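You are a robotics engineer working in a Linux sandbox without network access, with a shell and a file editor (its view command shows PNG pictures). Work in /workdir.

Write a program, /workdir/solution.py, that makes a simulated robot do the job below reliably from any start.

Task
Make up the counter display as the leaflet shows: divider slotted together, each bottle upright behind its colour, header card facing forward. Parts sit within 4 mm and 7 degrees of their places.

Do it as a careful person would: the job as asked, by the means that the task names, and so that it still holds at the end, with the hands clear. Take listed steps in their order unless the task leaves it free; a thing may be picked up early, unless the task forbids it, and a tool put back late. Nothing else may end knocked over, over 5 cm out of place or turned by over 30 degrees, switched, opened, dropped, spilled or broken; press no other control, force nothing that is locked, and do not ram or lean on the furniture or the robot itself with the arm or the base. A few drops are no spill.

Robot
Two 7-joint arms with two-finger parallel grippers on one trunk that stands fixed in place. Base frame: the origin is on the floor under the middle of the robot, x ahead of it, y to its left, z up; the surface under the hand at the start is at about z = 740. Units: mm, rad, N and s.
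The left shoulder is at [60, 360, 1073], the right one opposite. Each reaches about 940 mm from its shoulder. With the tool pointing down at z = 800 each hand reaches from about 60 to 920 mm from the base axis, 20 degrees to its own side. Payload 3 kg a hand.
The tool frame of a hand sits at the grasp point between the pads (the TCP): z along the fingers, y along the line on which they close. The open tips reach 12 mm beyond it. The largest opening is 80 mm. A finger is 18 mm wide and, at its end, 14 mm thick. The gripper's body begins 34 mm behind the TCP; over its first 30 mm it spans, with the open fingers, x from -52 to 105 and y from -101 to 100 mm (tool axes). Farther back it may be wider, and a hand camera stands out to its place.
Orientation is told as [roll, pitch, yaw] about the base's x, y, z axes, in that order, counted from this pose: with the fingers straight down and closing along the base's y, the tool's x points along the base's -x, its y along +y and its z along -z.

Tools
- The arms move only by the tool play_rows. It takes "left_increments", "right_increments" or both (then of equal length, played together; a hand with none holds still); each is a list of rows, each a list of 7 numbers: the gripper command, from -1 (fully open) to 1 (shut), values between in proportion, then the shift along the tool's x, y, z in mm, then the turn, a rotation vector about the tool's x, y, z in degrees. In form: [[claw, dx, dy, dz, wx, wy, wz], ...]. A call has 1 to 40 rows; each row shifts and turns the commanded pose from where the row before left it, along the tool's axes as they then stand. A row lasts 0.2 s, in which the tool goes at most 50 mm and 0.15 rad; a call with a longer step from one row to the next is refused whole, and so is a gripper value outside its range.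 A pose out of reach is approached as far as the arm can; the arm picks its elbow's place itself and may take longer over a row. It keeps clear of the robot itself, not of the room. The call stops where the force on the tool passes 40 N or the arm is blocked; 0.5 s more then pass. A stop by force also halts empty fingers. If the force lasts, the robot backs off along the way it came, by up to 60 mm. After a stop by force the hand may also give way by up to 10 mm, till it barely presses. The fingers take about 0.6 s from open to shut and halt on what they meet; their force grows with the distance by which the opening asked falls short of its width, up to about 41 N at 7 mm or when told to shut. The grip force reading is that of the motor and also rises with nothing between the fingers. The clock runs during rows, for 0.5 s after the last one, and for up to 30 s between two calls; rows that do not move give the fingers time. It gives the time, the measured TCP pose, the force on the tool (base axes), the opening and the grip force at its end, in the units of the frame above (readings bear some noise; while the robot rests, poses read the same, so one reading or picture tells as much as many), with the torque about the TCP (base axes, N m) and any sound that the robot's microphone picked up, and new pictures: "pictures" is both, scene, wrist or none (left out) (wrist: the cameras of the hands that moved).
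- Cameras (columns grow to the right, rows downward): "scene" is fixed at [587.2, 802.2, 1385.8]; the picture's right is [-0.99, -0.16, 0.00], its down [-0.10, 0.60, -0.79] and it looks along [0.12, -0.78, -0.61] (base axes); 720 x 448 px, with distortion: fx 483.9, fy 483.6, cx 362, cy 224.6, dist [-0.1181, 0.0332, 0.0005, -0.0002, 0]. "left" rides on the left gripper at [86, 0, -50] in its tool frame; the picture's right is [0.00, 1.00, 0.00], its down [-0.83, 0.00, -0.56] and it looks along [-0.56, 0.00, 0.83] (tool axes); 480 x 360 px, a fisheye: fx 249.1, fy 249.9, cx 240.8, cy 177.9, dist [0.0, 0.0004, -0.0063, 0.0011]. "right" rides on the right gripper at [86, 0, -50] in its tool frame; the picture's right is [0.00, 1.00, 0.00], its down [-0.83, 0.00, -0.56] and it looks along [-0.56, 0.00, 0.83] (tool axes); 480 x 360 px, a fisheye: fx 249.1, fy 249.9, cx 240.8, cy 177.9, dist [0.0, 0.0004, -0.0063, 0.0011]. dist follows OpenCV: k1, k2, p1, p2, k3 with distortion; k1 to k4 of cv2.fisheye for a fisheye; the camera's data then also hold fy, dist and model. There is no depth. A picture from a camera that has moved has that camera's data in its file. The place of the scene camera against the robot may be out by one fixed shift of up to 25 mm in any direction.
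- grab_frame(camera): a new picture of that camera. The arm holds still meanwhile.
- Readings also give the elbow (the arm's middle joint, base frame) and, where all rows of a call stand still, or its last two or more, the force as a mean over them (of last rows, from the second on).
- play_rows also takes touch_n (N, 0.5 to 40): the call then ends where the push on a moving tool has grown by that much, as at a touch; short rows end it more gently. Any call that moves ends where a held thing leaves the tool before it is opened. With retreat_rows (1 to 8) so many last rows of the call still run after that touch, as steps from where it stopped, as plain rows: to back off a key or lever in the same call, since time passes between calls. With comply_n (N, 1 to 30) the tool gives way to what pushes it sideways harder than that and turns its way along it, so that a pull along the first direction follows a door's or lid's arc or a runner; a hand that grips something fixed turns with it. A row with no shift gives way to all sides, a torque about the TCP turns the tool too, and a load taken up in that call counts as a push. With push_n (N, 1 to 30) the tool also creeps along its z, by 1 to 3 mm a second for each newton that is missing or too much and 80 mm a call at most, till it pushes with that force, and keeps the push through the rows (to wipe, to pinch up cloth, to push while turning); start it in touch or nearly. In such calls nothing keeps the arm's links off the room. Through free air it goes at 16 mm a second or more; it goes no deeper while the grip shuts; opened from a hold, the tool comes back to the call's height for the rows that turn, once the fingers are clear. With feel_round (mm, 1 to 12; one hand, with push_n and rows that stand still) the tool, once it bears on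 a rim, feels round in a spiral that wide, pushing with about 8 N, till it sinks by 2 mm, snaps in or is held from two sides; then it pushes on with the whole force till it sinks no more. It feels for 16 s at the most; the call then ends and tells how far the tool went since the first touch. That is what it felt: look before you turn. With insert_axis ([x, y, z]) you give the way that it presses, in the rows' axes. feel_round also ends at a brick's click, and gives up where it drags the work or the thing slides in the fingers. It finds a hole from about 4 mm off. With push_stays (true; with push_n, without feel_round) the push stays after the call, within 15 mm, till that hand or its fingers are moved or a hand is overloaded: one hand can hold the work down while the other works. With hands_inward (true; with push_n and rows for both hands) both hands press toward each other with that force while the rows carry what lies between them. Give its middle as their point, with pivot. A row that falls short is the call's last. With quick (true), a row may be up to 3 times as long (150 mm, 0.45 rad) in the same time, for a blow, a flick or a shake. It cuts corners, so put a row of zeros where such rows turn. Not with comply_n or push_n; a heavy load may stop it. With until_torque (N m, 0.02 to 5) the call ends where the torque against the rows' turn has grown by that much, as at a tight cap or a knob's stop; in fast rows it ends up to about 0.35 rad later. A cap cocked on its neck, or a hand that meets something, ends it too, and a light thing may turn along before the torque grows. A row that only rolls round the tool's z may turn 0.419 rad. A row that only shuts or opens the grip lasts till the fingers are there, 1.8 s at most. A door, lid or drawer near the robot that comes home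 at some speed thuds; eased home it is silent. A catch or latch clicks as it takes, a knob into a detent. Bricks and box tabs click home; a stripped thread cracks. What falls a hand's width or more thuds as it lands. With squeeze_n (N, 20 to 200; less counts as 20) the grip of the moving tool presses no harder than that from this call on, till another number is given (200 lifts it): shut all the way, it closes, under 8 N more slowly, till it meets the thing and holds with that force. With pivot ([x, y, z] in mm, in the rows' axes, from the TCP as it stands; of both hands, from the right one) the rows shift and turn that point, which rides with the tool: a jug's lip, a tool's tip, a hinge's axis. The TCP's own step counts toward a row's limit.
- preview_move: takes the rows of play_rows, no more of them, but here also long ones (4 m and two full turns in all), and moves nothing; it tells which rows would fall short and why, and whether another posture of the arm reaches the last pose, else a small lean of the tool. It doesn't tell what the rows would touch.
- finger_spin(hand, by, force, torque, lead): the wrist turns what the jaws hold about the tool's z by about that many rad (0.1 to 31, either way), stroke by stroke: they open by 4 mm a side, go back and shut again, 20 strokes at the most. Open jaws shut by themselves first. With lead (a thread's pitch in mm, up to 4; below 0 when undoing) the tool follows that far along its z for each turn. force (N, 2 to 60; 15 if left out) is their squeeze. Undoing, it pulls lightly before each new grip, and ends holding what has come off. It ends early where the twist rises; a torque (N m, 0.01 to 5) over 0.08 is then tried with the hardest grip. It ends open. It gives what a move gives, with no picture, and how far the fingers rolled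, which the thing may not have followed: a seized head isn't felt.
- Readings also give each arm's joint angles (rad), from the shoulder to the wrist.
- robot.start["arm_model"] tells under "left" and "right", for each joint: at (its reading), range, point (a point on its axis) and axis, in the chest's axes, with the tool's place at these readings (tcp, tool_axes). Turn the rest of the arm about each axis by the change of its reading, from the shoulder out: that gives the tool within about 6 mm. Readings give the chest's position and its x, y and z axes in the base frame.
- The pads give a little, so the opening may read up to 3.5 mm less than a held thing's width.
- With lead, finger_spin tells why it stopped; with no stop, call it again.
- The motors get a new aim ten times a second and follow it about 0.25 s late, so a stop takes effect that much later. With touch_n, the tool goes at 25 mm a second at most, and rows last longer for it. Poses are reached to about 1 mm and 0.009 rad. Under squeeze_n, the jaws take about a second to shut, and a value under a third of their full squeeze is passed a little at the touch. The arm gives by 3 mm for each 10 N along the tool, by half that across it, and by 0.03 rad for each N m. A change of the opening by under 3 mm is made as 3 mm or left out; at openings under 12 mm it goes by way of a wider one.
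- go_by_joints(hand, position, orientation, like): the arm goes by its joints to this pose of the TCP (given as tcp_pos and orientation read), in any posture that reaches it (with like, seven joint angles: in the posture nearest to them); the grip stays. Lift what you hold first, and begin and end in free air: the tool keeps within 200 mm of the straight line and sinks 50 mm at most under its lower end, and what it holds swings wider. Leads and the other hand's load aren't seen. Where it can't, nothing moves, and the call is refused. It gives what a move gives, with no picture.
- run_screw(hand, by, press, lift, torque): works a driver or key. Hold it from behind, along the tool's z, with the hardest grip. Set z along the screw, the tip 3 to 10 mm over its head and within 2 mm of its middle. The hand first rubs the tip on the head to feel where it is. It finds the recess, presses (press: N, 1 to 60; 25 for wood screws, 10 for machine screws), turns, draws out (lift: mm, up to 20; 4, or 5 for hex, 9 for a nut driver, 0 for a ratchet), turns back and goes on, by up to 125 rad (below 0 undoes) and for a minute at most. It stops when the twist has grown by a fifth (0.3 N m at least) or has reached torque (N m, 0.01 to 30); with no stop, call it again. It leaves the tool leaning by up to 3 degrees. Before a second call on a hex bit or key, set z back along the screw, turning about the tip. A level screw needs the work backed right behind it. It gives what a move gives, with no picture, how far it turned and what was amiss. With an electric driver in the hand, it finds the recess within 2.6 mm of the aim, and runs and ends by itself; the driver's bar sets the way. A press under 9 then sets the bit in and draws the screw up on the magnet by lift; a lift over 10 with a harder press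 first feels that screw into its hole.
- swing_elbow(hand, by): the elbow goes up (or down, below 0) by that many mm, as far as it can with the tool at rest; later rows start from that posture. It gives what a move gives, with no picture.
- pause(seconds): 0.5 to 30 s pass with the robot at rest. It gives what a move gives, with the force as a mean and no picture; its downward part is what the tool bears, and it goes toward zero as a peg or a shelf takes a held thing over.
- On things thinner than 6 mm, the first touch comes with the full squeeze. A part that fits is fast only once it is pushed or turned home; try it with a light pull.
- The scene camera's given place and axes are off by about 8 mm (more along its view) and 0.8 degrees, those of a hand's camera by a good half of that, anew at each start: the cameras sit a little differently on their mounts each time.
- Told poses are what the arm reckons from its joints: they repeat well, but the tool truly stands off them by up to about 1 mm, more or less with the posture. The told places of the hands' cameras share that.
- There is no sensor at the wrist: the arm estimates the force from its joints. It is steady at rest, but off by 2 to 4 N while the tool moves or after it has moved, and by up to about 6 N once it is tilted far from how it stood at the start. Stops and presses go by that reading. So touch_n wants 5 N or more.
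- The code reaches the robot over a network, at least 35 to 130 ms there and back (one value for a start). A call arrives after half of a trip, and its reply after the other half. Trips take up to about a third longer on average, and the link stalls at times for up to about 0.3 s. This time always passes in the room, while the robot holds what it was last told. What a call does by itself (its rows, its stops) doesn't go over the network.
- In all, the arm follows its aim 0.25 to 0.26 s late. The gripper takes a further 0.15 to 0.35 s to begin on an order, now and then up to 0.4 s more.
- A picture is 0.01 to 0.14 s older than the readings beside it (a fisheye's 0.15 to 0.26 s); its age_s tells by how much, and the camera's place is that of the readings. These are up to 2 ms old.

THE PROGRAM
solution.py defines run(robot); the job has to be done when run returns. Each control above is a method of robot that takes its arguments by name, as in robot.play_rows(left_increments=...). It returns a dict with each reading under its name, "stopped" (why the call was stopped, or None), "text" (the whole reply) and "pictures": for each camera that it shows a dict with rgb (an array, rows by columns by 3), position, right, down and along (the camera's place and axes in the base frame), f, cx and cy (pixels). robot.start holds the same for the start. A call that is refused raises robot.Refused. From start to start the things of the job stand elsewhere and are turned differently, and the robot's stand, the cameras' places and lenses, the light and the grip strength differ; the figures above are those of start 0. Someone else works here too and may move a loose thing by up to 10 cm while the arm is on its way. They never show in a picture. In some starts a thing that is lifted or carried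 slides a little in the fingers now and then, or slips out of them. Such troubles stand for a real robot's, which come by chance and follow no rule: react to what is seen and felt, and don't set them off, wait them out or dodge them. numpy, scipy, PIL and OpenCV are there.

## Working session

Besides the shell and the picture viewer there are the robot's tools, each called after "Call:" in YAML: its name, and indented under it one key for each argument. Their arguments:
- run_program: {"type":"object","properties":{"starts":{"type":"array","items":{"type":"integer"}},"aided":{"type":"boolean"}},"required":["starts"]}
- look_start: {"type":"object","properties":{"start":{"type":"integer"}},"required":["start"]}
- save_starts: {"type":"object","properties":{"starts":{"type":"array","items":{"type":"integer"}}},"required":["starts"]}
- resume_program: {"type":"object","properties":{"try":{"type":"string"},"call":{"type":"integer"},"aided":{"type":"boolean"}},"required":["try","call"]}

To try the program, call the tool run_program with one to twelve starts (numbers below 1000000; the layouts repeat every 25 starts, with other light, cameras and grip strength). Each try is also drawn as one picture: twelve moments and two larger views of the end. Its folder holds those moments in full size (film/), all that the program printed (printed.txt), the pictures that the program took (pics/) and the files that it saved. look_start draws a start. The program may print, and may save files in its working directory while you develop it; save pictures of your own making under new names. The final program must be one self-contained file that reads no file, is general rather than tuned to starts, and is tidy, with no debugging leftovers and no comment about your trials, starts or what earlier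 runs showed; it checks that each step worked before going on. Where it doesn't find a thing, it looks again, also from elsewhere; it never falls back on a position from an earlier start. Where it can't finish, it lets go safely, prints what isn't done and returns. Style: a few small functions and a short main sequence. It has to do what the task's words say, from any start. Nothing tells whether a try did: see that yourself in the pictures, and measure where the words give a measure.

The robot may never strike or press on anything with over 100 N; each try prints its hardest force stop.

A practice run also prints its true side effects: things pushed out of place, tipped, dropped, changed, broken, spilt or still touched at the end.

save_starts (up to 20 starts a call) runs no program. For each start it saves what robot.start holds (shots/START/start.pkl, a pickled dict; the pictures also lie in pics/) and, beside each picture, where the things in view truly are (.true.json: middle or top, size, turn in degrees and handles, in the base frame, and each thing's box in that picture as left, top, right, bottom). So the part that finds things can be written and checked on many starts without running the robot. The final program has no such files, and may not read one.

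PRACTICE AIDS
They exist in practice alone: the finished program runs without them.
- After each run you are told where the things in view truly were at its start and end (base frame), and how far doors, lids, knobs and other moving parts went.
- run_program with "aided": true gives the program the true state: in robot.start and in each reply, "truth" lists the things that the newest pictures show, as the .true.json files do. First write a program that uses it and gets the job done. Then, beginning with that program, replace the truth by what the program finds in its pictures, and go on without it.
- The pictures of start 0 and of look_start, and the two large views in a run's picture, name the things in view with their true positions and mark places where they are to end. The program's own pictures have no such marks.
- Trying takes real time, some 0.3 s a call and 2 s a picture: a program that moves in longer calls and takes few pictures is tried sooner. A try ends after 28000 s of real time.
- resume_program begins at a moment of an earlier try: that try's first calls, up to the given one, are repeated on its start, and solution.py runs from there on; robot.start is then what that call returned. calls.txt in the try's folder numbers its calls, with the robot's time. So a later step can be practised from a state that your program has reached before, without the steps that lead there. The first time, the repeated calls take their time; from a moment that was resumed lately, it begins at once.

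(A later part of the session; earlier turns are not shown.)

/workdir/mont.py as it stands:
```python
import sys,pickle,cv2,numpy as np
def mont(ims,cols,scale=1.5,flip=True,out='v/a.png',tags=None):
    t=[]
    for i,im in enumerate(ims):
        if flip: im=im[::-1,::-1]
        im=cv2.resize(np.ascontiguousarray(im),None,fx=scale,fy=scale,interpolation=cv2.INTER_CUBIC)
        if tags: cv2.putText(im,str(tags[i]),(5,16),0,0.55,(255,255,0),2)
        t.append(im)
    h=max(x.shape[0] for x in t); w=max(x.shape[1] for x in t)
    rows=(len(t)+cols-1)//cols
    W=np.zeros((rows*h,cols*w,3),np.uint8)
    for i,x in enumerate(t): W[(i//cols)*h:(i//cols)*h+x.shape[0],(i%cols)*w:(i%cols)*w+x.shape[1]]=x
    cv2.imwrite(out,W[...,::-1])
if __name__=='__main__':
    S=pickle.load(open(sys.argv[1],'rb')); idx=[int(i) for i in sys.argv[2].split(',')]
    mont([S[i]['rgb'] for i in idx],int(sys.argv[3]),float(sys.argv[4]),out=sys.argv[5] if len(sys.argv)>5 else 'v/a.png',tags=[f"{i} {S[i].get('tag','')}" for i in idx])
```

```bash
cd /workdir && cat src/p7*.py
```

```text
# ---------------------------------------------------------------- handling

def close_on(arm, hand, thickness):
    """Comes down along the fingers onto this pose and grips something that thick."""
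    start, gap = arm.aim, 40 * (1 - arm.claw)
    arm.go(hand @ pose(z=(inverse(hand) @ start)[2, 3]), step=15)
    if arm.move(hand, step=10, touch_n=8):
        arm.open(0)
        if max(thickness - 4, 1) < arm.gap < thickness + 1.5:
            return
        arm.open(gap)
    arm.go(start, step=15)
    raise Setback('a grip missed')


def let_go(arm, gap, clearance):
    arm.open(gap)
    arm.load = None
    arm.go(arm.aim @ pose(z=clearance), step=12)


def set_down(arm, scene, near, keep_from=()):
    """Lowers the load onto the free spot nearest to one place and well away from others. Gives its pose there."""
    place, gap = free_place(arm, scene, near, keep_from), arm.gap
    log('set down', numbers(arm.holding(place)))  #D
    reach(arm, scene, pose(z=14) @ arm.holding(place))
    arm.move(pose(z=-6) @ arm.holding(place), step=2, touch_n=5)
    let_go(arm, gap + 21, 45)
    return place


# ---------------------------------------------------------------- the box and the stand

def grip_holder(arm, scene, holder, grip, thickness):
    """Grips what is at this pose in the frame of the box or the stand, after a last look from just above it."""
    arm.open(thickness + 19)
    confirm(arm, scene, holder, holder.place @ grip @ pose(z=35))
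    close_on(arm, holder.place @ grip, thickness)


def slide(arm, scene, holder, goal, grip, thickness):
    """Slides the box or the stand over the table."""
    confirm(arm, scene, holder, over(arm, holder.place, 945, heading(grip)))
    grip_holder(arm, scene, holder, grip, thickness)
    arm.move(*(between(holder.place, goal)[1:] @ grip), step=14)
    place = arm.pose @ inverse(grip)
    holder.place, holder.shifted = pose(*place[:2, 3], TABLE, yaw=heading(place)), True
    let_go(arm, thickness + 19, 35)
    confirm(arm, scene, holder, over(arm, holder.place, 945, heading(grip)))


def place_box(left, right, scene):
    """Slides the box to where both arms can work in it, after taking bottles out of its way."""
    stand = scene.stand
    on_stand = [(STAND, pose()), (HEADER, HEADER_ASIDE), *((CARDS[name], local) for name, local in stand.parts.items())]
    stand_things = [(shape, base @ local) for shape, local in on_stand for base in (stand.place, plan_stand(stand, left))]
    for cleared in range(4):
        remaining, place, drag = plan_box(scene, left, right, np.r_[cloud(scene.loose() + stand_things), scene.fixtures])
        if remaining < 6 or cleared == 3 or right.load:
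            break
        bottle = min(scene.bottles, key=lambda each: apart(each.place, place))
        move_bottle(right, scene, bottle, bottle.place, keep_from=[place])
    if drag:
        slide(drag[0], scene, scene.box, place, drag[1], 3)
    scene.box.settled = scene.box.place


def keep_box_in_reach(left, right, scene):
    if apart(scene.box.place, scene.box.settled) > 15:
        place_box(left, right, scene)


def pull_stand(arm, scene):
    """Draws the stand toward the arm, if the header is out of reach."""
    goal = plan_stand(scene.stand, arm)
    if apart(goal, scene.stand.place) > 10:
        slide(arm, scene, scene.stand, goal, pose(0, SLOTS[0], 48), 3)


def stand_back(arm, scene):
    """Slides the empty stand back to where it stood."""
    if scene.stand.shifted and apart(scene.stand.place, scene.stand.home) > 25:
        slide(arm, scene, scene.stand, scene.stand.home, pose(0, SLOTS[0], 26), 19)


# ---------------------------------------------------------------- the cards

def take_card(arm, scene, name):
    stand, shape = scene.stand, CARDS[name]
    if not find_card(arm, scene, stand, name, pose(-20 if shape is HEADER else 10, -15), 45, {X: 8, ROLL: 3}):
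        del stand.parts[name]
        raise Setback(f'the {name} is not in its slot')
    grip_holder(arm, scene, stand, stand.parts[name] @ GRIPS[shape], 3)
    x, _, z, _, pitch, _ = numbers(inverse(arm.pose) @ stand.place @ stand.parts[name])
    arm.load, arm.in_hand = shape, pose(x, 0, z, pitch=pitch)


def header_aside(arm, scene):
    """Slides the header along its slot, out of the way of the hand that takes the strips."""
    stand = scene.stand
    if 'header' not in stand.parts:
        raise Unfinished('the header is not in its slot')
    take_card(arm, scene, 'header')
    lifted, aside = pose(0, SLOTS[4], 15), HEADER_ASIDE @ pose(z=1, roll=-1)
    way = lifted @ pose(stand.parts['header'][0, 3]), lifted @ pose(-80), aside
    arm.move(*(arm.holding(stand.place @ local) for local in way), step=8)
    released, expected = arm.pose @ arm.in_hand, stand.place
    let_go(arm, 22, 35)
    stand.parts['header'] = HEADER_ASIDE @ pose(roll=-2)
    search(arm, scene, stand)
    if apart(stand.place, expected) > 5:
        stand.parts['header'], stand.shifted = inverse(stand.place) @ released, True
        raise Setback('the stand moved along with the header')


def pinch_flat(arm, scene, strip):
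    """Takes a strip that lies flat by its long edges, with a light grip."""
    shape = CARDS[strip.name]
    turns = [pose(yaw=turn) for turn in (0, 180)]
    grips = np.array([turn @ pose(x, 0, 12) for turn in turns for x in ((-21, -28) if shape is SHORT else (22, -22))])
    troubles = trouble(arm, strip.place @ grips, scene.obstacles(), 60)
    log('pinch', troubles)  #D
    if troubles.min() > 12:
        raise Unfinished(f'the {strip.name} was dropped where the hand has no room')
    grip = grips[troubles.argmin()]
    arm.open(76)
    confirm(arm, scene, strip, strip.place @ grip @ pose(z=70))
    arm.go(strip.place @ grip @ pose(z=8), step=15)
    arm.move(strip.place @ grip @ pose(z=-5), step=1, touch_n=5)
    arm.go(arm.aim @ pose(z=0.5))
    arm.open(0, squeeze_n=20)
    if not 54 < arm.gap < 60:
        let_go(arm, 76, 60)
        raise Setback('a grip missed')
    arm.load, arm.in_hand = shape, inverse(grip) @ FLAT @ pose(yaw=heading(grip))


def turn_upright(arm, scene):
    """Has the other hand take the flat strip by its end and turn it upright, and takes it back from above."""
    helper, shape = arm.other, arm.load
    end = pose(shape.half_length - 4, 0, 12, pitch=90) @ pose(yaw=180)
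    meeting = pose(520, 60 * arm.outward, 1010, yaw=-90 * arm.outward)
    reach(arm, scene, meeting)
    hand, upright = arm.pose @ arm.in_hand @ end, meeting @ inverse(GRIPS[shape])
    helper.open(24)
    helper.go(hand @ pose(z=200), hand @ pose(z=45))
    try:
        close_on(helper, hand, 3)
        helper.load, helper.in_hand = shape, inverse(end)
        let_go(arm, 80, 130)
        helper.go(helper.holding(upright), step=20)
        arm.open(22, squeeze_n=200)
        close_on(arm, meeting, 3)
        arm.load, arm.in_hand = shape, inverse(GRIPS[shape])
    finally:
        let_go(helper, 24, 45)
        helper.go(helper.aim @ pose(z=180))
        helper.park()


def card_in_hand(arm, view):
    """Measures how the held card sits between the fingers; a short strip also by its lower corner against the table."""
    place = search_edges(view, arm.load, arm.pose @ arm.in_hand, {Y: 3, YAW: 1.5})
    place, quality = fit(view, arm.load, place, (Y, YAW))
    if arm.load is SHORT:
        offsets = np.arange(-9, 9, 0.1)
        warmth = sample(view.warmth, view.project(apply(place, grid(offsets - SHORT.half_length, [0], [0])))[None])[0]
        rise = warmth[10:] - warmth[:-10]
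        log('corner', offsets[5 + rise.argmax()], rise.max(), warmth[0], warmth[-1])  #D
        if warmth[0] < -0.1 and rise.max() > 0.25:
            place = place @ pose(offsets[5 + rise.argmax()])
    log('card_in_hand', numbers(inverse(arm.pose) @ place), quality)  #D
    arm.in_hand = inverse(arm.pose) @ place


def card_from_side(arm, scene):
    """Has the other hand's camera measure how the held card has slid or turned between the fingers."""
    box, helper, (x, y) = scene.box, arm.other, scene.box.place[:2, 3]
    hands = [pose(x, y, TABLE + 105 + GRIPS[arm.load][2, 3] * 1.4, yaw=yaw) for yaw in (0, 180)]
    reach(arm, scene, arm.within_reach(min(hands, key=lambda hand: abs(arm.twist(hand)))))
    helper.swing(pose(x, y + 270 * helper.outward, 1020, pitch=-30, yaw=-90 * helper.outward))
    view = helper.look()
    helper.park()
    view.blockers.append((hand_in_view(arm.gap), arm.pose))
    seen, sureness = measure(helper, scene, box, view, box.place)
    if sureness > 0.55:
        view.camera = box.place @ inverse(seen) @ view.camera
    guesses = (search_edges(view, arm.load, arm.pose @ pose(pitch=pitch) @ arm.in_hand, {X: 10, Z: 14, PITCH: 3})
               for pitch in range(-30, 31, 5))
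    place, quality = best(fit(view, arm.load, guess, (X, Z, PITCH)) for guess in guesses)
    log('from side', numbers(inverse(box.place) @ seen), sureness, numbers(arm.in_hand), numbers(inverse(arm.pose) @ place), quality)  #D
    if quality > 0.5 and np.abs(apply(place, arm.load.points) - apply(arm.pose @ arm.in_hand, arm.load.points)).max() > 3:
        arm.in_hand = inverse(arm.pose) @ place


# Ways into the box as (x, y, z, pitch) of a card's leading lower corner, counted from where it ends. That corner dips
# in first and finds its wall. A short strip straddles the long one beside its notch until it is in, so that this
# can't fall. The header finds the box's raised back.
WAYS_IN = {LONG: [(-5, 0, 54, 4), (-5, 0, 39, 4), (5.5, 0, 39, 4), (5.3, 0, 39, 0), (4.5, 0, 33, 0), (4, 0, 3, 0)],
           SHORT: [(0, 9, 61, 4), (0, 9, 50, 4), (-2.5, 9, 48, 4), (-2.5, 9, 43, 4), (3.5, 9, 43, 4), (3.3, 9, 43, 0),
                   (2.3, 9, 35, 0), (2, 0, 35, 0), (2, 0, 3, 0)],
           HEADER: [(-4.5, -2.5, 64, 2), (-4.5, -2.5, 49, 2), (-4.5, 3.5, 49, 2), (-4.5, 3, 42, 2), (3.5, 2.5, 42, 2),
                    (3, 2.5, 42, 0), (1.5, 1, 35, 0), (1, 0.5, 3, 0)]}

# Where a card is held, counted from its place, for the camera to have a good view of it and of the box.
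CARD_LOOKOUTS = {LONG: pose(-55, 0, 80), SHORT: pose(-40, 0, 75), HEADER: pose(0, 35, 85)}


def aim_card(arm, scene, local):
    """Measures the box, the held card and, for a short strip, the long one in one picture. Gives the card's goal."""
    box = scene.box
    view = confirm(arm, scene, box, arm.within_reach(arm.holding(box.place @ local @ CARD_LOOKOUTS[arm.load])))
    card_in_hand(arm, view)
    if arm.load is not SHORT:
        return box.place @ local
    expected, blockers = box.place @ PLACES['long strip'], scene.things(but='long strip') + arm.carried()
    place, quality = fit(view, LONG, search_edges(view, LONG, expected, {Y: 3}, blockers), ON_TABLE, blockers)
    log('long', numbers(inverse(expected) @ place), quality)  #D
    if quality < 0.4:
        raise Setback("the long strip doesn't stand")
    seen = inverse(box.place) @ place @ inverse(PLACES['long strip']) @ local
    return box.place @ pose(*(seen - local)[:2, 3].clip(-1.5, 1.5)) @ local


def lower_card(arm, place):
    """Lowers the held card into the box. Tells whether it came down to the floor."""
    end = np.sign(GRIPS[arm.load][0, 3])
    corner = pose(end * arm.load.half_length)
    way = [arm.holding(place @ corner @ pose(end * x, y, z, pitch=end * pitch) @ inverse(corner))
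           for x, y, z, pitch in WAYS_IN[arm.load]]
    arm.go(at_height(way[0], arm.aim[2, 3]), pose(z=15) @ way[0], step=15)
    snap(arm)  #D
    if arm.move(*way, step=4, touch_n=11 if arm.load is HEADER else 7):
        arm.move(pose(z=-9) @ way[-1], step=1.5, touch_n=5)
    log('seated', numbers(inverse(place) @ arm.pose @ arm.in_hand))  #D
    return (inverse(place) @ arm.pose @ arm.in_hand)[2, 3] < 9


def across_strip(arm):
    """How the brightness changes across the long strip's top between the fingers, in steps of 0.1 mm."""
    view, offsets = arm.look(), np.arange(-80, 81) / 10
    pixels = view.project(apply(arm.pose @ arm.in_hand, grid(np.arange(-24, 40, 2), offsets, [58])))
    return np.gradient(sample(view.smooth, pixels.reshape(-1, len(offsets), 2)).mean((0, 2)))


def stand_free(arm):
    """Lets the long strip come to rest between barely open fingers, until it is seen to stay upright."""
    upright = across_strip(arm)
    for _ in range(4):
        arm.open(0)
        arm.open(4)
        arm.robot.pause(seconds=2)
        arm.open(8)
        shifts = [np.correlate(across_strip(arm), upright, 'same').argmax() - len(upright) // 2 for _ in range(3)]
        log('tilt', shifts)  #D
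        if np.abs(shifts).max() < 12 and np.ptp(shifts) < 6:
            return


def easiest(arm, scene, shape, places):
    """Of these poses in the box, the one at which the hand has the most reach and room."""
    obstacles = np.r_[cloud(scene.stand.things() + scene.loose()), scene.fixtures]
    troubles = trouble(arm, scene.box.place @ entries(shape, places), obstacles, 120).max(1)
    return places[(troubles + np.arange(len(places)) / 100).argmin()]


def insert_card(arm, scene, name):
    """Lowers the held card into its place. Where it is blocked, looks again and tries a little aside."""
    box, shape = scene.box, CARDS[name]
    local = easiest(arm, scene, shape, card_places(name))
    for x, y in ((0, 0), (0, 0), (2.5, 1), (-2.5, 1), (0, -1)):
        card_from_side(arm, scene)
        place = aim_card(arm, scene, local) @ pose(x, y * (shape is HEADER))
        box.parts[name] = local
        if lower_card(arm, place):
            if shape is LONG:
                stand_free(arm)
            return let_go(arm, 16, 35)
        del box.parts[name]
        arm.go(pose(z=TABLE + 85 - (arm.pose @ arm.in_hand)[2, 3]) @ arm.aim, step=4)
    raise Unfinished(f"the {name} doesn't go in")


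def put_card(arm, scene, name):
    """Takes a card from the stand, or from where it has fallen, lowers it into the box and checks that it is there."""
    box = scene.box
    if not box.parts:
        keep_box_in_reach(arm, arm.other, scene)
    if name in scene.stand.parts:
        take_card(arm, scene, name)
        arm.go(pose(z=30) @ arm.aim, step=10)
        del scene.stand.parts[name]
    elif not arm.load and name not in box.parts:
        pinch_flat(arm, scene, find_fallen(arm, scene, name))
    if arm.load and arm.in_hand[2, 2] < 0.5:
        turn_upright(arm, scene)
    if arm.load:
        insert_card(arm, scene, name)
    turn = 45 if arm.twist(box.place @ box.parts[name]) < 0 else -45
    spot = inverse(box.parts[name]) @ pose(yaw=heading(box.parts[name]))
    if not find_card(arm, scene, box, name, spot, turn, {X: 3, Y: 4, YAW: 2}):
        del box.parts[name]
        raise Setback(f"the {name} isn't in its place")


# ---------------------------------------------------------------- the bottles

def grip_bottle(arm, scene, bottle):
    """Grips a loose bottle, after a last look from just above it."""
    arm.get_ready(48)
    find_bottle(arm, scene, bottle, over(arm, facing(arm, bottle.middle()), 930, 30 * (len(scene.misses) % 2)))
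    hand, drawback = bottle_grip(arm, bottle.place, scene.obstacles(but=bottle))
    log('bottle grip', numbers(hand), drawback)  #D
    if drawback > 16:
        raise Unfinished(f'a {bottle.colour} bottle is out of reach or leaves the hand no room')
    expected = bottle.place
    thickness = 28.8 if (inverse(expected) @ hand)[2, 3] > 80 else 40
    arm.open(thickness + 19.2)
    find_bottle(arm, scene, bottle, hand @ pose(z=45))
    if apart(bottle.place, expected) > 8:
        raise Setback('a bottle is not where it was')
    close_on(arm, bottle.place @ inverse(expected) @ hand, thickness)
    if is_upright(expected):
        expected = pose(*expected[:3, 3], yaw=heading(hand))
    arm.load, arm.in_hand = BOTTLE, inverse(hand) @ expected
    scene.bottles.remove(bottle)
    scene.handled.add(bottle.colour)


def move_bottle(arm, scene, bottle, near, keep_from):
    grip_bottle(arm, scene, bottle)
    bottle.place = set_down(arm, scene, near, keep_from)
    scene.bottles.append(bottle)


def stand_up(arm, scene, bottle):
    """Stands up a bottle that lies, after moving the neighbours that leave the hand no room."""
    for other in sorted(scene.bottles, key=lambda each: apart(each.middle(), bottle.middle()))[1:5]:
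        if bottle_grip(arm, bottle.place, scene.obstacles(but=bottle))[1] < 3:
            break
        if is_upright(other.place) and apart(other.middle(), bottle.middle()) < 170:
            move_bottle(arm, scene, other, other.place, keep_from=[bottle.middle(), scene.box.place])
    for _ in range(2):
        if not is_upright(bottle.place):
            move_bottle(arm, scene, bottle, bottle.middle(), keep_from=[scene.box.place])


def nearest_bottle(scene, colour):
    """The distance from the box of the nearest loose bottle of this colour, and that bottle."""
    return min(((apart(each.place, scene.box.place), each) for each in scene.bottles if each.colour == colour),
               key=lambda pair: pair[0], default=(np.inf, None))


def take_bottle(arm, scene, colour):
    """Takes a loose bottle of this colour so that it hangs straight below the hand. Any that have fallen are stood up."""
    if any(scene.missing(each) for each in COLOURS):
        find_bottles(arm, scene)
    for bottle in [each for each in scene.bottles if not is_upright(each.place)]:
        stand_up(arm, scene, bottle)
    _, bottle = nearest_bottle(scene, colour)
    if bottle is None:
        raise Setback(f'no {colour} bottle is in sight')
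    grip_bottle(arm, scene, bottle)
    if not is_upright(arm.in_hand):
        bottle.place = set_down(arm, scene, bottle.place, keep_from=[scene.box.place])
        scene.bottles.append(bottle)
        grip_bottle(arm, scene, bottle)


def hangs_straight(arm, view):
    """Measures how the held bottle sits between the fingers. Tells whether it still hangs straight."""
    held = arm.pose @ arm.in_hand
    guesses = (search_edges(view, BOTTLE, arm.pose @ pose(pitch=pitch) @ arm.in_hand, {X: 5, Y: 3, Z: 10})
               for pitch in range(-16, 17, 4))
    place, q = best(fit(view, BOTTLE, guess, (X, Y, Z, ROLL, PITCH)) for guess in guesses)
    log('bottle free', numbers(inverse(held) @ place), q)  #D
    is_straight = abs(numbers(inverse(held) @ place)[PITCH]) < 7
    if is_straight:
        place, q = fit(view, BOTTLE, search_edges(view, BOTTLE, held, {X: 3, Y: 2}), (X, Y))
    log('bottle_in_hand', numbers(inverse(arm.pose) @ place), q)  #D
    arm.in_hand = inverse(arm.pose) @ place
    return is_straight


def insert_bottle(arm, scene, cell):
    """Lowers the held bottle into its cell. If it has slid or is blocked, it is stood on the table to be gripped afresh."""
    box = scene.box
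    local = easiest(arm, scene, BOTTLE, cell_places(*cell))
    if all(hangs_straight(arm, confirm(arm, scene, box, arm.holding(box.place @ local @ pose(z=z)))) for z in (130, 70)):
        place, box.parts[cell] = box.place @ local, local
        if arm.move(*(arm.holding(place @ pose(z=z)) for z in (63, 4)), step=5, touch_n=7):
            arm.move(arm.holding(place @ pose(z=-5)), step=2, touch_n=5)
        log('seated', numbers(inverse(place) @ arm.pose @ arm.in_hand))  #D
        if (inverse(place) @ arm.pose @ arm.in_hand)[2, 3] < 12:
            return let_go(arm, 40, 45)
        del box.parts[cell]
    arm.rise(TABLE + 235, step=10)
    scene.bottles.append(Bottle(scene.labels[cell[1]], set_down(arm, scene, box.place, keep_from=[box.place])))
    raise Setback("a bottle doesn't go in")


def put_bottle(arm, scene, cell):
    """Stands a bottle of the colour that the label asks for in this cell, and checks that it is there."""
    box = scene.box
    if len(box.parts) < len(CARDS):
        keep_box_in_reach(arm.other, arm, scene)
    if cell not in box.parts:
        if not arm.load:
            take_bottle(arm, scene, scene.labels[cell[1]])
        insert_bottle(arm, scene, cell)
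    if not is_filled(arm, scene, cell):
        del box.parts[cell]
        raise Setback("a bottle isn't in its cell")


def fill_row(arm, scene, row):
    """Fills a row, each time with the bottle that has the shortest way."""
    find_bottles(arm, scene)
    while cells := [(row, column) for column in range(len(COLUMNS)) if (row, column) not in scene.box.parts]:
        persist(put_bottle, arm, scene, min(cells, key=lambda cell: nearest_bottle(scene, scene.labels[cell[1]])[0]))


def bottles_back(arm, scene):
    """Puts back a bottle that isn't needed, if it had to be moved."""
    for bottle in list(scene.bottles):
        home = scene.homes.get(bottle.colour, bottle.place)
        if bottle.colour in scene.handled and apart(bottle.place, home) > 25:
            move_bottle(arm, scene, bottle, home, keep_from=[])


# ---------------------------------------------------------------- the job

def persist(step, *arguments):
    """Does a step, anew after each setback."""
    for _ in range(6):
        try:
            return step(*arguments)
        except Setback as setback:
            reason = setback
            log('SETBACK', setback)  #D
    raise Unfinished(reason)


def make_up_display(left, right, scene):
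    persist(survey, left, right, scene)
    persist(place_box, left, right, scene)
    persist(pull_stand, left, scene)
    scene.labels = persist(read_labels, (left, right), scene)
    log(scene.labels)  #D
    persist(header_aside, left, scene)
    for name in ('long strip', 'short strip 1', 'short strip 2', 'short strip 3'):
        persist(put_card, left, scene, name)
    for row in range(len(ROWS)):
        fill_row(right, scene, row)
    persist(put_card, left, scene, 'header')


def clear_away(arm, scene):
    if arm.load:
        set_down(arm, scene, arm.pose, keep_from=[scene.box.place])
    arm.park()


def attempt(robot, step, *arguments):
    """Does a step, and says what kept it from its end."""
    try:
        step(*arguments)
    except (Unfinished, Setback, robot.Refused) as reason:
        print(f'Stopped: {reason}.')
        log('STOPPED', reason)  #D


def report(scene):
    cards = [f'the {name}' for name in CARDS if name not in scene.box.parts]
    bottles = len(ROWS) * len(COLUMNS) - sum(part not in CARDS for part in scene.box.parts)
    left_out = cards + [f'{bottles} of the bottles'] * (bottles > 0)
    print(f'Not in the display: {", ".join(left_out)}.' if left_out else 'The display is made up.')


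def run(robot):
    left, right, scene = Arm(robot, 'left'), Arm(robot, 'right'), Scene()
    left.other, right.other = right, left
    attempt(robot, make_up_display, left, right, scene)
    for arm in sorted((left, right), key=lambda arm: arm.load is None):
        attempt(robot, clear_away, arm, scene)
    attempt(robot, persist, stand_back, left, scene)
    attempt(robot, persist, bottles_back, right, scene)
    for arm in (left, right):
        attempt(robot, arm.park)
    report(scene)
```

```bash
cd /workdir && cat f1.py; echo -----; cat f2.py; echo -----; cat xd.txt; echo -----; cat x2.txt; echo ----; cat xs.txt; echo ----; cat rp.py; echo ----; cat state.py; echo; cat lg; ls runs | tail -30
```

```text
from rp import *
import time
from scipy.ndimage import gaussian_filter
def load(d):
    vs=[View(p,inverse(t)@c,[(hand_in_view(g),H)]) for p,t,c,H,g in d['V']]
    sc=Scene(); sc.box.place=d['box']; sc.stand.place=d['stand']; sc.stand.parts=dict(d['parts'])
    return vs,sc
def cues(view,things,colours):
    """per pixel: card colour, card colour that no known thing explains, edges that none explains"""
    colour=sum(view.masks[c] for c in colours)
    g=np.log(view.smooth+12)
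    e=np.sqrt((cv2.Sobel(g,-1,1,0)**2+cv2.Sobel(g,-1,0,1)**2).sum(2))/8
    e=e/(e+0.08)
    e=np.maximum(e-cv2.blur(e,(9,9)),0)*4
    known=np.ones_like(e)
    for sh,pl in things:
        for u in view.project(apply(pl,view.outline(sh,pl)[0])): cv2.circle(known,tuple(np.int32(np.rint(u)).tolist()),2,0.3,-1)
    return np.dstack([colour,colour*view.unexplained,np.minimum(e,1)*known]).astype(np.float32)
def volume(views,things,centre,colours,step=3,half=190,top=125):
    xs,ys,zs=np.arange(-half,half,step)+centre[0],np.arange(-half,half,step)+centre[1],np.arange(-1.5,top,step)+TABLE
    pts=grid(xs,ys,zs); tot=0; cnt=0
    for v in views:
        px=v.project(pts).reshape(len(xs),-1,2).astype(np.float32)
        img=np.dstack([cues(v,things,colours),np.ones(v.warmth.shape,np.float32)])
        for sh,pl in v.blockers:
            for lo,hi in zip(sh.low,sh.high):
                b=Blocks(np.c_[lo,hi].ravel())
                P=apply(pl,b.points); P=P[apply(inverse(v.camera),P)[:,2]>5]
                cv2.fillConvexPoly(img,cv2.convexHull(np.int32(v.project(P).clip(-999,999))),(0,0,0,0))
        tot=tot+cv2.remap(img,px[...,0],px[...,1],cv2.INTER_LINEAR)
    V=(tot[...,:3]/np.maximum(tot[...,3:],2)).reshape(len(xs),len(ys),len(zs),3)
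    return V,np.array([xs[0],ys[0],zs[0]]),step
def search_card(shape,V,origin,step,W=(1,1,1.5,1),N=24000,seed=0):
    rng=np.random.default_rng(seed)
    a,b=shape.half_length,shape.high[:,2].max()/2
    def rect(a,b,n): 
        t=np.linspace(-1,1,n+1)[:-1]+1/n
        return np.r_[grid(t*a,[0],[-b,b]),grid([-a,a],[0],t*b)]
    face=np.r_[rect(a-4,b-4,4),rect(a/2,b/2,2)]; edge=rect(a,b,6); out=rect(a+7,b+7,4)
    B,Nw,E=V[...,0]**3,V[...,1]*V[...,0]**2,V[...,2]
    F=W[0]*B+W[1]*Nw; F[:,:,0]-=1; 
    p=gaussian_filter(Nw,4).ravel().astype(float)**1; idx=rng.choice(len(p),N,p=p/p.sum())
    c=np.transpose(np.unravel_index(idx,B.shape))*step+rng.normal(0,a/3,(N,3))*(1,1,0.2)
    R=Rotation.random(N,random_state=rng)
    dims=np.array(B.shape)
    def score(c,R,vols):
        M=R.as_matrix().astype(np.float32); s=0
        for pts,vol in zip((face,edge,out),vols):
            q=(pts.astype(np.float32)@M.transpose(0,2,1)+c[:,None].astype(np.float32))/step
            i=np.clip(np.rint(q).astype(np.int32),0,dims-1)
            s=s+vol[i[...,0],i[...,1],i[...,2]].mean(1)
        return s
    for sigma,noise,keep,its in((2.5,12,N,3),(2,9,N//3,8),(1.2,5,N//10,20),(0.6,2.5,N//40,30),(0.4,1.2,N//200,40)):
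        vols=[gaussian_filter(x,sigma) for x in (F,W[2]*E*(1+sigma/2),-W[3]*Nw)]
        s=score(c,R,vols); k=np.argsort(-s)[:keep]; c,R,s=c[k],R[k],s[k]
        for _ in range(its):
            m=noise*rng.random((keep,1))
            c2=c+m*rng.normal(size=(keep,3))*0.7; R2=R*Rotation.from_rotvec(m*rng.normal(size=(keep,3))/(b,a,a))
            s2=score(c2,R2,vols); u=s2>s
            c=np.where(u[:,None],c2,c); R=Rotation.from_quat(np.where(u[:,None],R2.as_quat(),R.as_quat())); s=np.maximum(s,s2)
    k=s.argmax(); P=np.eye(4); P[:3,:3]=R[k].as_matrix(); P[:3,3]=c[k]+origin
    return P@pose(z=-b),s[k]
if __name__=='__main__':
    D=pickle.load(open('fallen.pkl','rb')); ims=[];tags=[]
    sel=[d for d in D if d['truth'] and d['name']!='header'][int(sys.argv[1])::2]
    for d in sel:
        vs,sc=load(d); shape=CARDS[d['name']]; t=time.time(); things=sc.things(); erase(vs,things)
        V,o,st=volume(vs,things,d['tcp'],['brown']); t1=time.time()
        P,s=search_card(shape,V,o,st); c=apply(P,(0,0,29))
        T=min((t for t in d['all'] if ('long' if shape is LONG else 'short') in t['name']),key=lambda t:np.linalg.norm(c-t['centre']))
        tl=np.degrees(np.arccos(abs(P[2,2])))
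        print(d['r'][9:],d['name'][0],d['earlier'],'true',[(int(t['centre'][2]-740),t['tilt']) for t in d['truth'][:1]],'err %.0f'%np.linalg.norm(c-T['centre']),'tilt %.0f/%d'%(tl,T['tilt']),'s %.2f'%s,'%.0f+%.0fs'%(t1-t,time.time()-t1),flush=True)
-----
from f1 import *
D=pickle.load(open('fallen.pkl','rb')); ims=[];tags=[]; found={}
for d in D:
    if not d['truth']: continue
    vs,sc=load(d); shape=CARDS[d['name']]; things=sc.things()+found.setdefault(d['r'],[]); erase(vs,things)
    V,o,st=volume(vs,things,d['tcp'],['brown','orange','white'] if shape is HEADER else ['brown'],half=250 if shape is HEADER else 190,top=190 if shape is HEADER else 125)
    P,s=search_card(shape,V,o,st); c=apply(P,(0,0,shape.high[:,2].max()/2))
    T=min(d['truth'],key=lambda t:np.linalg.norm(c-t['centre'])); err=np.linalg.norm(c-T['centre'])
    found[d['r']].append((shape,P))
    print(d['r'][9:],d['name'][0],d['earlier'],(int(T['centre'][2]-740),T['tilt']),'e%.0f'%err,'s%.1f'%s,end=' | ')
    if err>7:
        v=min(vs,key=lambda v:np.linalg.norm(v.project(np.array([T['centre']]))-(240,200))+0.5*np.linalg.norm(v.camera[:3,3]-T['centre']))
        im=overlay(v,[(shape,P),(STAND,sc.stand.place),(Blocks((-2,2,-2,2,-2,2)),pose(*T['centre']))],1.5,False); u=(v.project(np.array([T['centre']]))[0]*1.5).astype(int).clip((140,140),(580,400))
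        ims.append(im[u[1]-140:u[1]+140,u[0]-140:u[0]+140]); tags.append(d['r'][9:]+d['name'][0]+str(d['earlier']))
mont(ims,5,1,True,'v/a.png',tags)
-----
# forced drops (practice only)
import random as _random
_ARMS = {}; _DROP = {'left': None, 'right': None}; _DONE = set(); _WANT = lambda key: True; _KEY = [None]
_ArmInit = Arm.__init__
def _init(self, robot, side):
    _ArmInit(self, robot, side); _ARMS[side] = self
    _random.seed(int(abs(robot.start['left_tcp_pos'][0]) * 10 + robot.start['pictures']['left']['rgb'].sum() % 9973) + _SEED)
Arm.__init__ = _init
_SEED = 0
def _keyed(f):
    def g(arm, scene, key):
        _KEY[0] = key
        try: return f(arm, scene, key)
        finally: _KEY[0] = None; _DROP[arm.side] = None
    return g
put_card, put_bottle = _keyed(put_card), _keyed(put_bottle)
_getattr = _Recorder.__getattr__
def _dropping(self, name):
    call = _getattr(self, name)
    if name != 'play_rows': return call
    def play(**kw):
        side = 'left' if 'left_increments' in kw else 'right'; arm = _ARMS.get(side); rows = kw[side + '_increments']
        if arm and arm.load and arm.claw == 1 and _KEY[0] is not None and _KEY[0] not in _DONE:
            _DONE.add(_KEY[0])
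            if _WANT(_KEY[0]): _DROP[side] = _random.uniform(1, 5.5) - 0.5
        if _DROP[side] is None or not arm.load or arm.claw != 1: return call(**kw)
        k = int(_DROP[side] / 0.2)
        if k >= len(rows):
            _DROP[side] -= len(rows) * 0.2 + 0.5
            return call(**kw)
        _DROP[side] = None; k = max(k, 0); wide = 1 - (arm.gap + 14) / 40
        rows = rows[:k] + [[wide, *row[1:]] for row in rows[k:k + 3]] + [[wide] + [0] * 6] * 2
        call(**{**kw, side + '_increments': rows[:40]})
        reply = call(**{side + '_increments': [[wide, 0, 0, -40, 0, 0, 0]] * 2 + [[1] + [0] * 6]})
        log('FORCED', _KEY[0], reply[side + '_tcp_pos'])
        return {**reply, 'stopped': 'the held thing left the tool (forced)'}
    return play
_Recorder.__getattr__ = _dropping
-----
# forced drops (practice only)
import random as _random
_ARMS = {}; _DROP = {'left': None, 'right': None}; _DONE = set(); _WANT = lambda key: True; _KEY = [None]
_ArmInit = Arm.__init__
def _init(self, robot, side):
    _ArmInit(self, robot, side); _ARMS[side] = self
    _random.seed(int(abs(robot.start['left_tcp_pos'][0]) * 10 + robot.start['pictures']['left']['rgb'].sum() % 9973) + _SEED)
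Arm.__init__ = _init
_SEED = 0
def _keyed(f):
    def g(arm, scene, key):
        _KEY[0] = key
        try: return f(arm, scene, key)
        finally: _KEY[0] = None; _DROP[arm.side] = None
    return g
put_card, put_bottle = _keyed(put_card), _keyed(put_bottle)
_getattr = _Recorder.__getattr__
def _dropping(self, name):
    call = _getattr(self, name)
    if name != 'play_rows': return call
    def play(**kw):
        side = 'left' if 'left_increments' in kw else 'right'; arm = _ARMS.get(side); rows = kw[side + '_increments']
        if arm and arm.load and arm.claw == 1 and _KEY[0] is not None and _KEY[0] not in _DONE:
            _DONE.add(_KEY[0])
            if _WANT(_KEY[0]): _DROP[side] = _random.uniform(1, 5.5) - 0.5
        if _DROP[side] is None or not arm.load or arm.claw != 1: return call(**kw)
        k = int(_DROP[side] / 0.2)
        if k >= len(rows):
            _DROP[side] -= len(rows) * 0.2 + 0.5
            return call(**kw)
        _DROP[side] = None; k = max(k, 0); wide = 1 - (arm.gap + 14) / 40
        rows = rows[:k] + [[wide, *row[1:]] for row in rows[k:k + 3]] + [[wide] + [0] * 6] * 2
        call(**{**kw, side + '_increments': rows[:40]})
        reply = call(**{side + '_increments': [[wide, 0, 0, -40, 0, 0, 0]] * 2 + [[1] + [0] * 6]})
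        log('FORCED', _KEY[0], reply[side + '_tcp_pos'])
        return {**reply, 'stopped': 'the held thing left the tool (forced)'}
    return play
_Recorder.__getattr__ = _dropping
def make_up_display(left, right, scene):
    persist(survey, left, right, scene)
    persist(place_box, left, right, scene)
    persist(pull_stand, left, scene)
    persist(header_aside, left, scene)
    for name in ('long strip', 'short strip 1', 'short strip 2', 'short strip 3', 'header'):
        try:
            put_card(left, scene, name)
            log('NODROP', name)
        except (Setback, Unfinished) as e:
            log('SETBACK', name, e)
            left.load = None
            look_round(left, scene.box, scene.stand)
            log('LOOKED', name)
def report(scene): pass
def stand_back(*a): pass
----
def _restore(robot, f):
    d = _pickle.load(open('/workdir/' + f, 'rb'))
    robot.start = {**d['start'], 'pictures': {}}
    left, right, scene = Arm(robot, 'left'), Arm(robot, 'right'), Scene()
    left.other, right.other = right, left
    for a, s in zip((left, right), d['arms']): a.__dict__.update(s); a.load = eval(s['load'])
    for h, s in zip((scene.box, scene.stand), d['holders']): h.__dict__.update(s)
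    scene.__dict__.update(d['scene']); scene.bottles = [Bottle(*b) for b in d['bottles']]
    return left, right, scene
def _finish(robot, left, right, scene, main):
    attempt(robot, main)
    for arm in sorted((left, right), key=lambda arm: arm.load is None):
        attempt(robot, clear_away, arm, scene)
    attempt(robot, persist, stand_back, left, scene)
    attempt(robot, persist, bottles_back, right, scene)
    for arm in (left, right):
        attempt(robot, arm.park)
    report(scene)
def _rest(left, right, scene):
    for name in ('long strip', 'short strip 1', 'short strip 2', 'short strip 3'):
        if name not in scene.box.parts: persist(put_card, left, scene, name)
    for row in range(len(ROWS)):
        if any((row, c) not in scene.box.parts for c in range(4)): fill_row(right, scene, row)
    persist(put_card, left, scene, 'header')
----
"""offline replay helpers"""
import sys,glob,pickle,types,numpy as np,cv2
from mont import mont
def module(src=None):
    src=src or ''.join(open(f).read() for f in sorted(glob.glob('/workdir/'+__import__('os').environ.get('SRC','src')+'/p*.py')))+open('/workdir/harness.txt').read()+'_REPLAY=None\n'
    m=types.ModuleType('sol'); exec(compile(src,'sol','exec'),m.__dict__); return m
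M=module()
globals().update({k:v for k,v in M.__dict__.items() if not k.startswith('__')})
def rundir(r): return sorted(glob.glob(f'/workdir/runs/{r}*'))[0]
_c={}
def rec(r):
    if r not in _c: _c.clear(); _c[r]=pickle.load(open(rundir(r)+'/rec.pkl','rb'))
    return _c[r]
def mounts(r):
    out=[]
    for l in open(rundir(r)+'/log.txt'):
        if ' mount [' in l: out.append(pose(*map(float,l.split('[')[1].split(']')[0].split())))
    return dict(zip(('right','left'),out))
def hand(r,n,side):
    for c in rec(r)['calls'][:n][::-1]:
        if side+'_tcp_pos' in c[2]: return pose(*c[2][side+'_tcp_pos'],*np.degrees(c[2][side+'_orientation'])),c[2][side+'_finger_gap']
def view(r,n):
    """view of call n (1-based, a grab_frame)"""
    c=rec(r)['calls'][n-1]; assert c[0]=='grab_frame',c[0]
    side=c[1]['camera']; H,g=hand(r,n,side)
    v=View(M._unpack(c[2])['pictures'][side],mounts(r).get(side,np.eye(4)),[(hand_in_view(g),H)]); v.hand=H; v.gap=g; v.truth=c[2].get('truth'); v.side=side; v.n=n
    return v
def frames(r,a=0,b=9999): return [i+1 for i,c in enumerate(rec(r)['calls']) if c[0]=='grab_frame' and a<=i+1<=b]
def overlay(v,items,scale=3,crop=True,blockers=(),pad=15,draw=True):
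    im=cv2.resize(v.rgb.astype(np.uint8),None,fx=scale,fy=scale,interpolation=cv2.INTER_CUBIC); al=[]
    for k,(sh,pl) in enumerate(items):
        p,_=v.outline(sh,pl,blockers)
        if not len(p): continue
        uv=(v.project(apply(pl,p))+0.5)*scale-0.5; al.append(uv)
        if draw:
          for u in uv: cv2.circle(im,(int(u[0]*16),int(u[1]*16)),16,[(255,0,0),(0,255,255),(255,0,255)][k%3],-1,cv2.LINE_AA,4)
    if crop and al:
        al=np.concatenate(al); a=np.maximum(al.min(0)-pad*scale,0).astype(int); b=(al.max(0)+pad*scale).astype(int); im=im[a[1]:b[1],a[0]:b[0]]
    return im
def show(r,ns,cols=3,scale=1,crop=None):
    ims=[view(r,n).rgb.astype(np.uint8) for n in ns]
    if crop: ims=[im[crop[1]:crop[3],crop[0]:crop[2]] for im in ims]
    mont(ims,cols,scale,True,'/workdir/v/a.png',ns)
def truth(r,n,key):
    return [(t['name'],t['centre'],t['yaw'],t['tilt']) for t in rec(r)['calls'][n-1][2].get('truth') or [] if key in t['name']]
if __name__=='__main__':
    a=sys.argv; ns=[int(x) for x in a[2].split(',')] if '-' not in a[2] else frames(a[1],*map(int,a[2].split('-')))
    show(a[1],ns,int(a[3]) if len(a)>3 else 3,float(a[4]) if len(a)>4 else 1,list(map(int,a[5].split(','))) if len(a)>5 else None)
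def state(r,n):
    """(left,right,scene) of the run's own program after n calls, recast into the current code's classes"""
    src=open(rundir(r)+'/solution.py').read(); m=module(src); old=rec(r); got={}
    f=m.make_up_display
    def g(l,rr,sc): got['s']=l,rr,sc; f(l,rr,sc)
    m.make_up_display=g; m._REC=m._Recorder(None,old,n)
    try: m._run(m._REC)
    except m._End: pass
    l,rr,o=got['s']; sc=Scene()
    for a,b in((sc.box,o.box),(sc.stand,o.stand)): a.place,a.home,a.settled,a.parts=b.place,b.home,b.settled,b.parts
    sc.bottles=[Bottle(b.colour,b.place) for b in o.bottles]; sc.labels,sc.spots,sc.fixtures=o.labels,o.spots,o.fixtures
    return sc
----
"""python state.py run n -> st_<run>_<n>.pkl : the program's state after n calls, as plain data"""
from rp import *
r,n=sys.argv[1],int(sys.argv[2])
m=module(open(rundir(r)+'/solution.py').read()); old=rec(r); got={}
f=m.make_up_display
def g(l,rr,sc): got['s']=l,rr,sc; f(l,rr,sc)
m.make_up_display=g; m._REC=m._Recorder(None,old,n)
m.attempt=lambda robot,step,*a:step(*a)
try: m._run(m._REC)
except m._End: pass
l,rr,o=got['s']; names={m.SHORT:'SHORT',m.LONG:'LONG',m.HEADER:'HEADER',m.BOTTLE:'BOTTLE',None:'None'}
d=dict(arms=[dict(mount=a.mount,claw=a.claw,load=names[a.load],in_hand=a.in_hand,aim=a.aim,pose=a.pose,gap=a.gap) for a in (l,rr)],
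 holders=[{k:getattr(h,k) for k in('place','home','settled','parts','shifted')} for h in(o.box,o.stand)],
 bottles=[(b.colour,b.place) for b in o.bottles],scene={k:getattr(o,k) for k in('labels','spots','fixtures','homes','handled','misses')},
 start={k:v for k,v in old['start'].items() if k!='pictures'})
pickle.dump(d,open(f'st_{r}_{n}.pkl','wb')); print(list(o.box.parts),[b.colour for b in o.bottles])

#!/bin/bash
# lg run from to [all]
f=$(ls -d /workdir/runs/$1* | head -1)/log.txt
awk -v a=${2:-0} -v b=${3:-9999} '$1+0>=a && $1+0<=b' $f | if [ -n "$4" ]; then cat; else grep -v -e '^[0-9]*   [lr] .* $' -e 'snap$' -e 'changed by as much'; fi | sed -e 's/stopped in row \([0-9]*\) ([a-z ]*): the force on the tool changed.*/TOUCH \1/' | cut -c1-${W:-170}
021_start3
021_start9
022_start3
022_start7
023_start7
024_start7
025_start10
025_start11
025_start12
025_start14
025_start15
025_start17
025_start18
025_start19
025_start20
025_start21
025_start23
025_start8
026_start0
026_start1
026_start13
026_start16
026_start18
026_start2
026_start22
026_start23
026_start4
026_start5
026_start6
026_start9
```

```bash
cd /workdir && cat t19.py | head -30; grep -e "slipped out" runs/0[12]*/log.txt | grep -v 026_ | cut -c1-120; cat x1.txt | tail -15
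```

```text
from rp import *
import re
for d in sorted(glob.glob('runs/02[0-5]*')):
    r=d.split('/')[1]
    L=open(d+'/log.txt').read().split('\n')
    for l in L:
        if 'held thing left' in l:
            n=int(l.split()[0]); side={'l':'left','r':'right'}[l.split()[1]]
            try: R=rec(r)
            except Exception as e: print(r,e); continue
            if n>len(R['calls']): print(r,n,'resumed'); continue
            H,g=hand(r,n,side)
            # time since grip
            k=n
            while R['calls'][k-1][2].get(side+'_finger_gap',0)<35 and k>n-12 and not (R['calls'][k-1][0]=='play_rows' and R['calls'][k-1][1].get(side+'_increments',[[1]])[0][0]<1): k-=1
            before={};after={}
            for c in R['calls'][:n-1]:
                for t in c[2].get('truth') or []: before[t['name']]=t
            for c in R['calls'][n:n+22]:
                for t in c[2].get('truth') or []: after[t['name']]=t
            print(r,n,'at',np.round(H[:3,3]),'t',round(R['calls'][n-1][2]['clock']-R['calls'][k][2]['clock'],1),'box',[np.round(t['centre'][:2]).tolist()+[t['yaw']] for t in after.values() if 'display' in t['name'] or 'box' in t['name']][:1])
            for nm,t in after.items():
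                if nm in before and np.linalg.norm(np.subtract(t['centre'],before[nm]['centre']))>10: print('    ',nm,np.round(t['centre']),t['tilt'])
runs/018_start9/log.txt:205 SETBACK something slipped out of the left hand
runs/020_start24/log.txt:434 SETBACK something slipped out of the right hand
runs/021_start9/log.txt:245 SETBACK something slipped out of the left hand
runs/022_start3/log.txt:434 SETBACK something slipped out of the right hand
runs/022_start3/log.txt:507 SETBACK something slipped out of the right hand
runs/022_start3/log.txt:612 SETBACK something slipped out of the right hand
runs/022_start7/log.txt:261 SETBACK something slipped out of the left hand
runs/022_start7/log.txt:637 SETBACK something slipped out of the right hand
runs/023_start7/log.txt:261 SETBACK something slipped out of the left hand
runs/024_start7/log.txt:67 SETBACK something slipped out of the left hand
runs/025_start10/log.txt:453 SETBACK something slipped out of the right hand
runs/025_start12/log.txt:314 SETBACK something slipped out of the right hand
runs/025_start21/log.txt:570 STOPPED something slipped out of the left hand
runs/025_start8/log.txt:344 SETBACK something slipped out of the right hand
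        attempt(robot, clear_away, arm, scene)
    attempt(robot, persist, stand_back, left, scene)
    attempt(robot, persist, bottles_back, right, scene)
    for arm in (left, right):
        attempt(robot, arm.park)
    report(scene)
def _rest(left, right, scene):
    for name in ('long strip', 'short strip 1', 'short strip 2', 'short strip 3'):
        if name not in scene.box.parts: persist(put_card, left, scene, name)
    for row in range(len(ROWS)):
        if any((row, c) not in scene.box.parts for c in range(4)): fill_row(right, scene, row)
    persist(put_card, left, scene, 'header')
def _run(robot):
    left, right, scene = _restore(robot, 'st_022_start7_680.pkl')
    _finish(robot, left, right, scene, lambda: _rest(left, right, scene))
```

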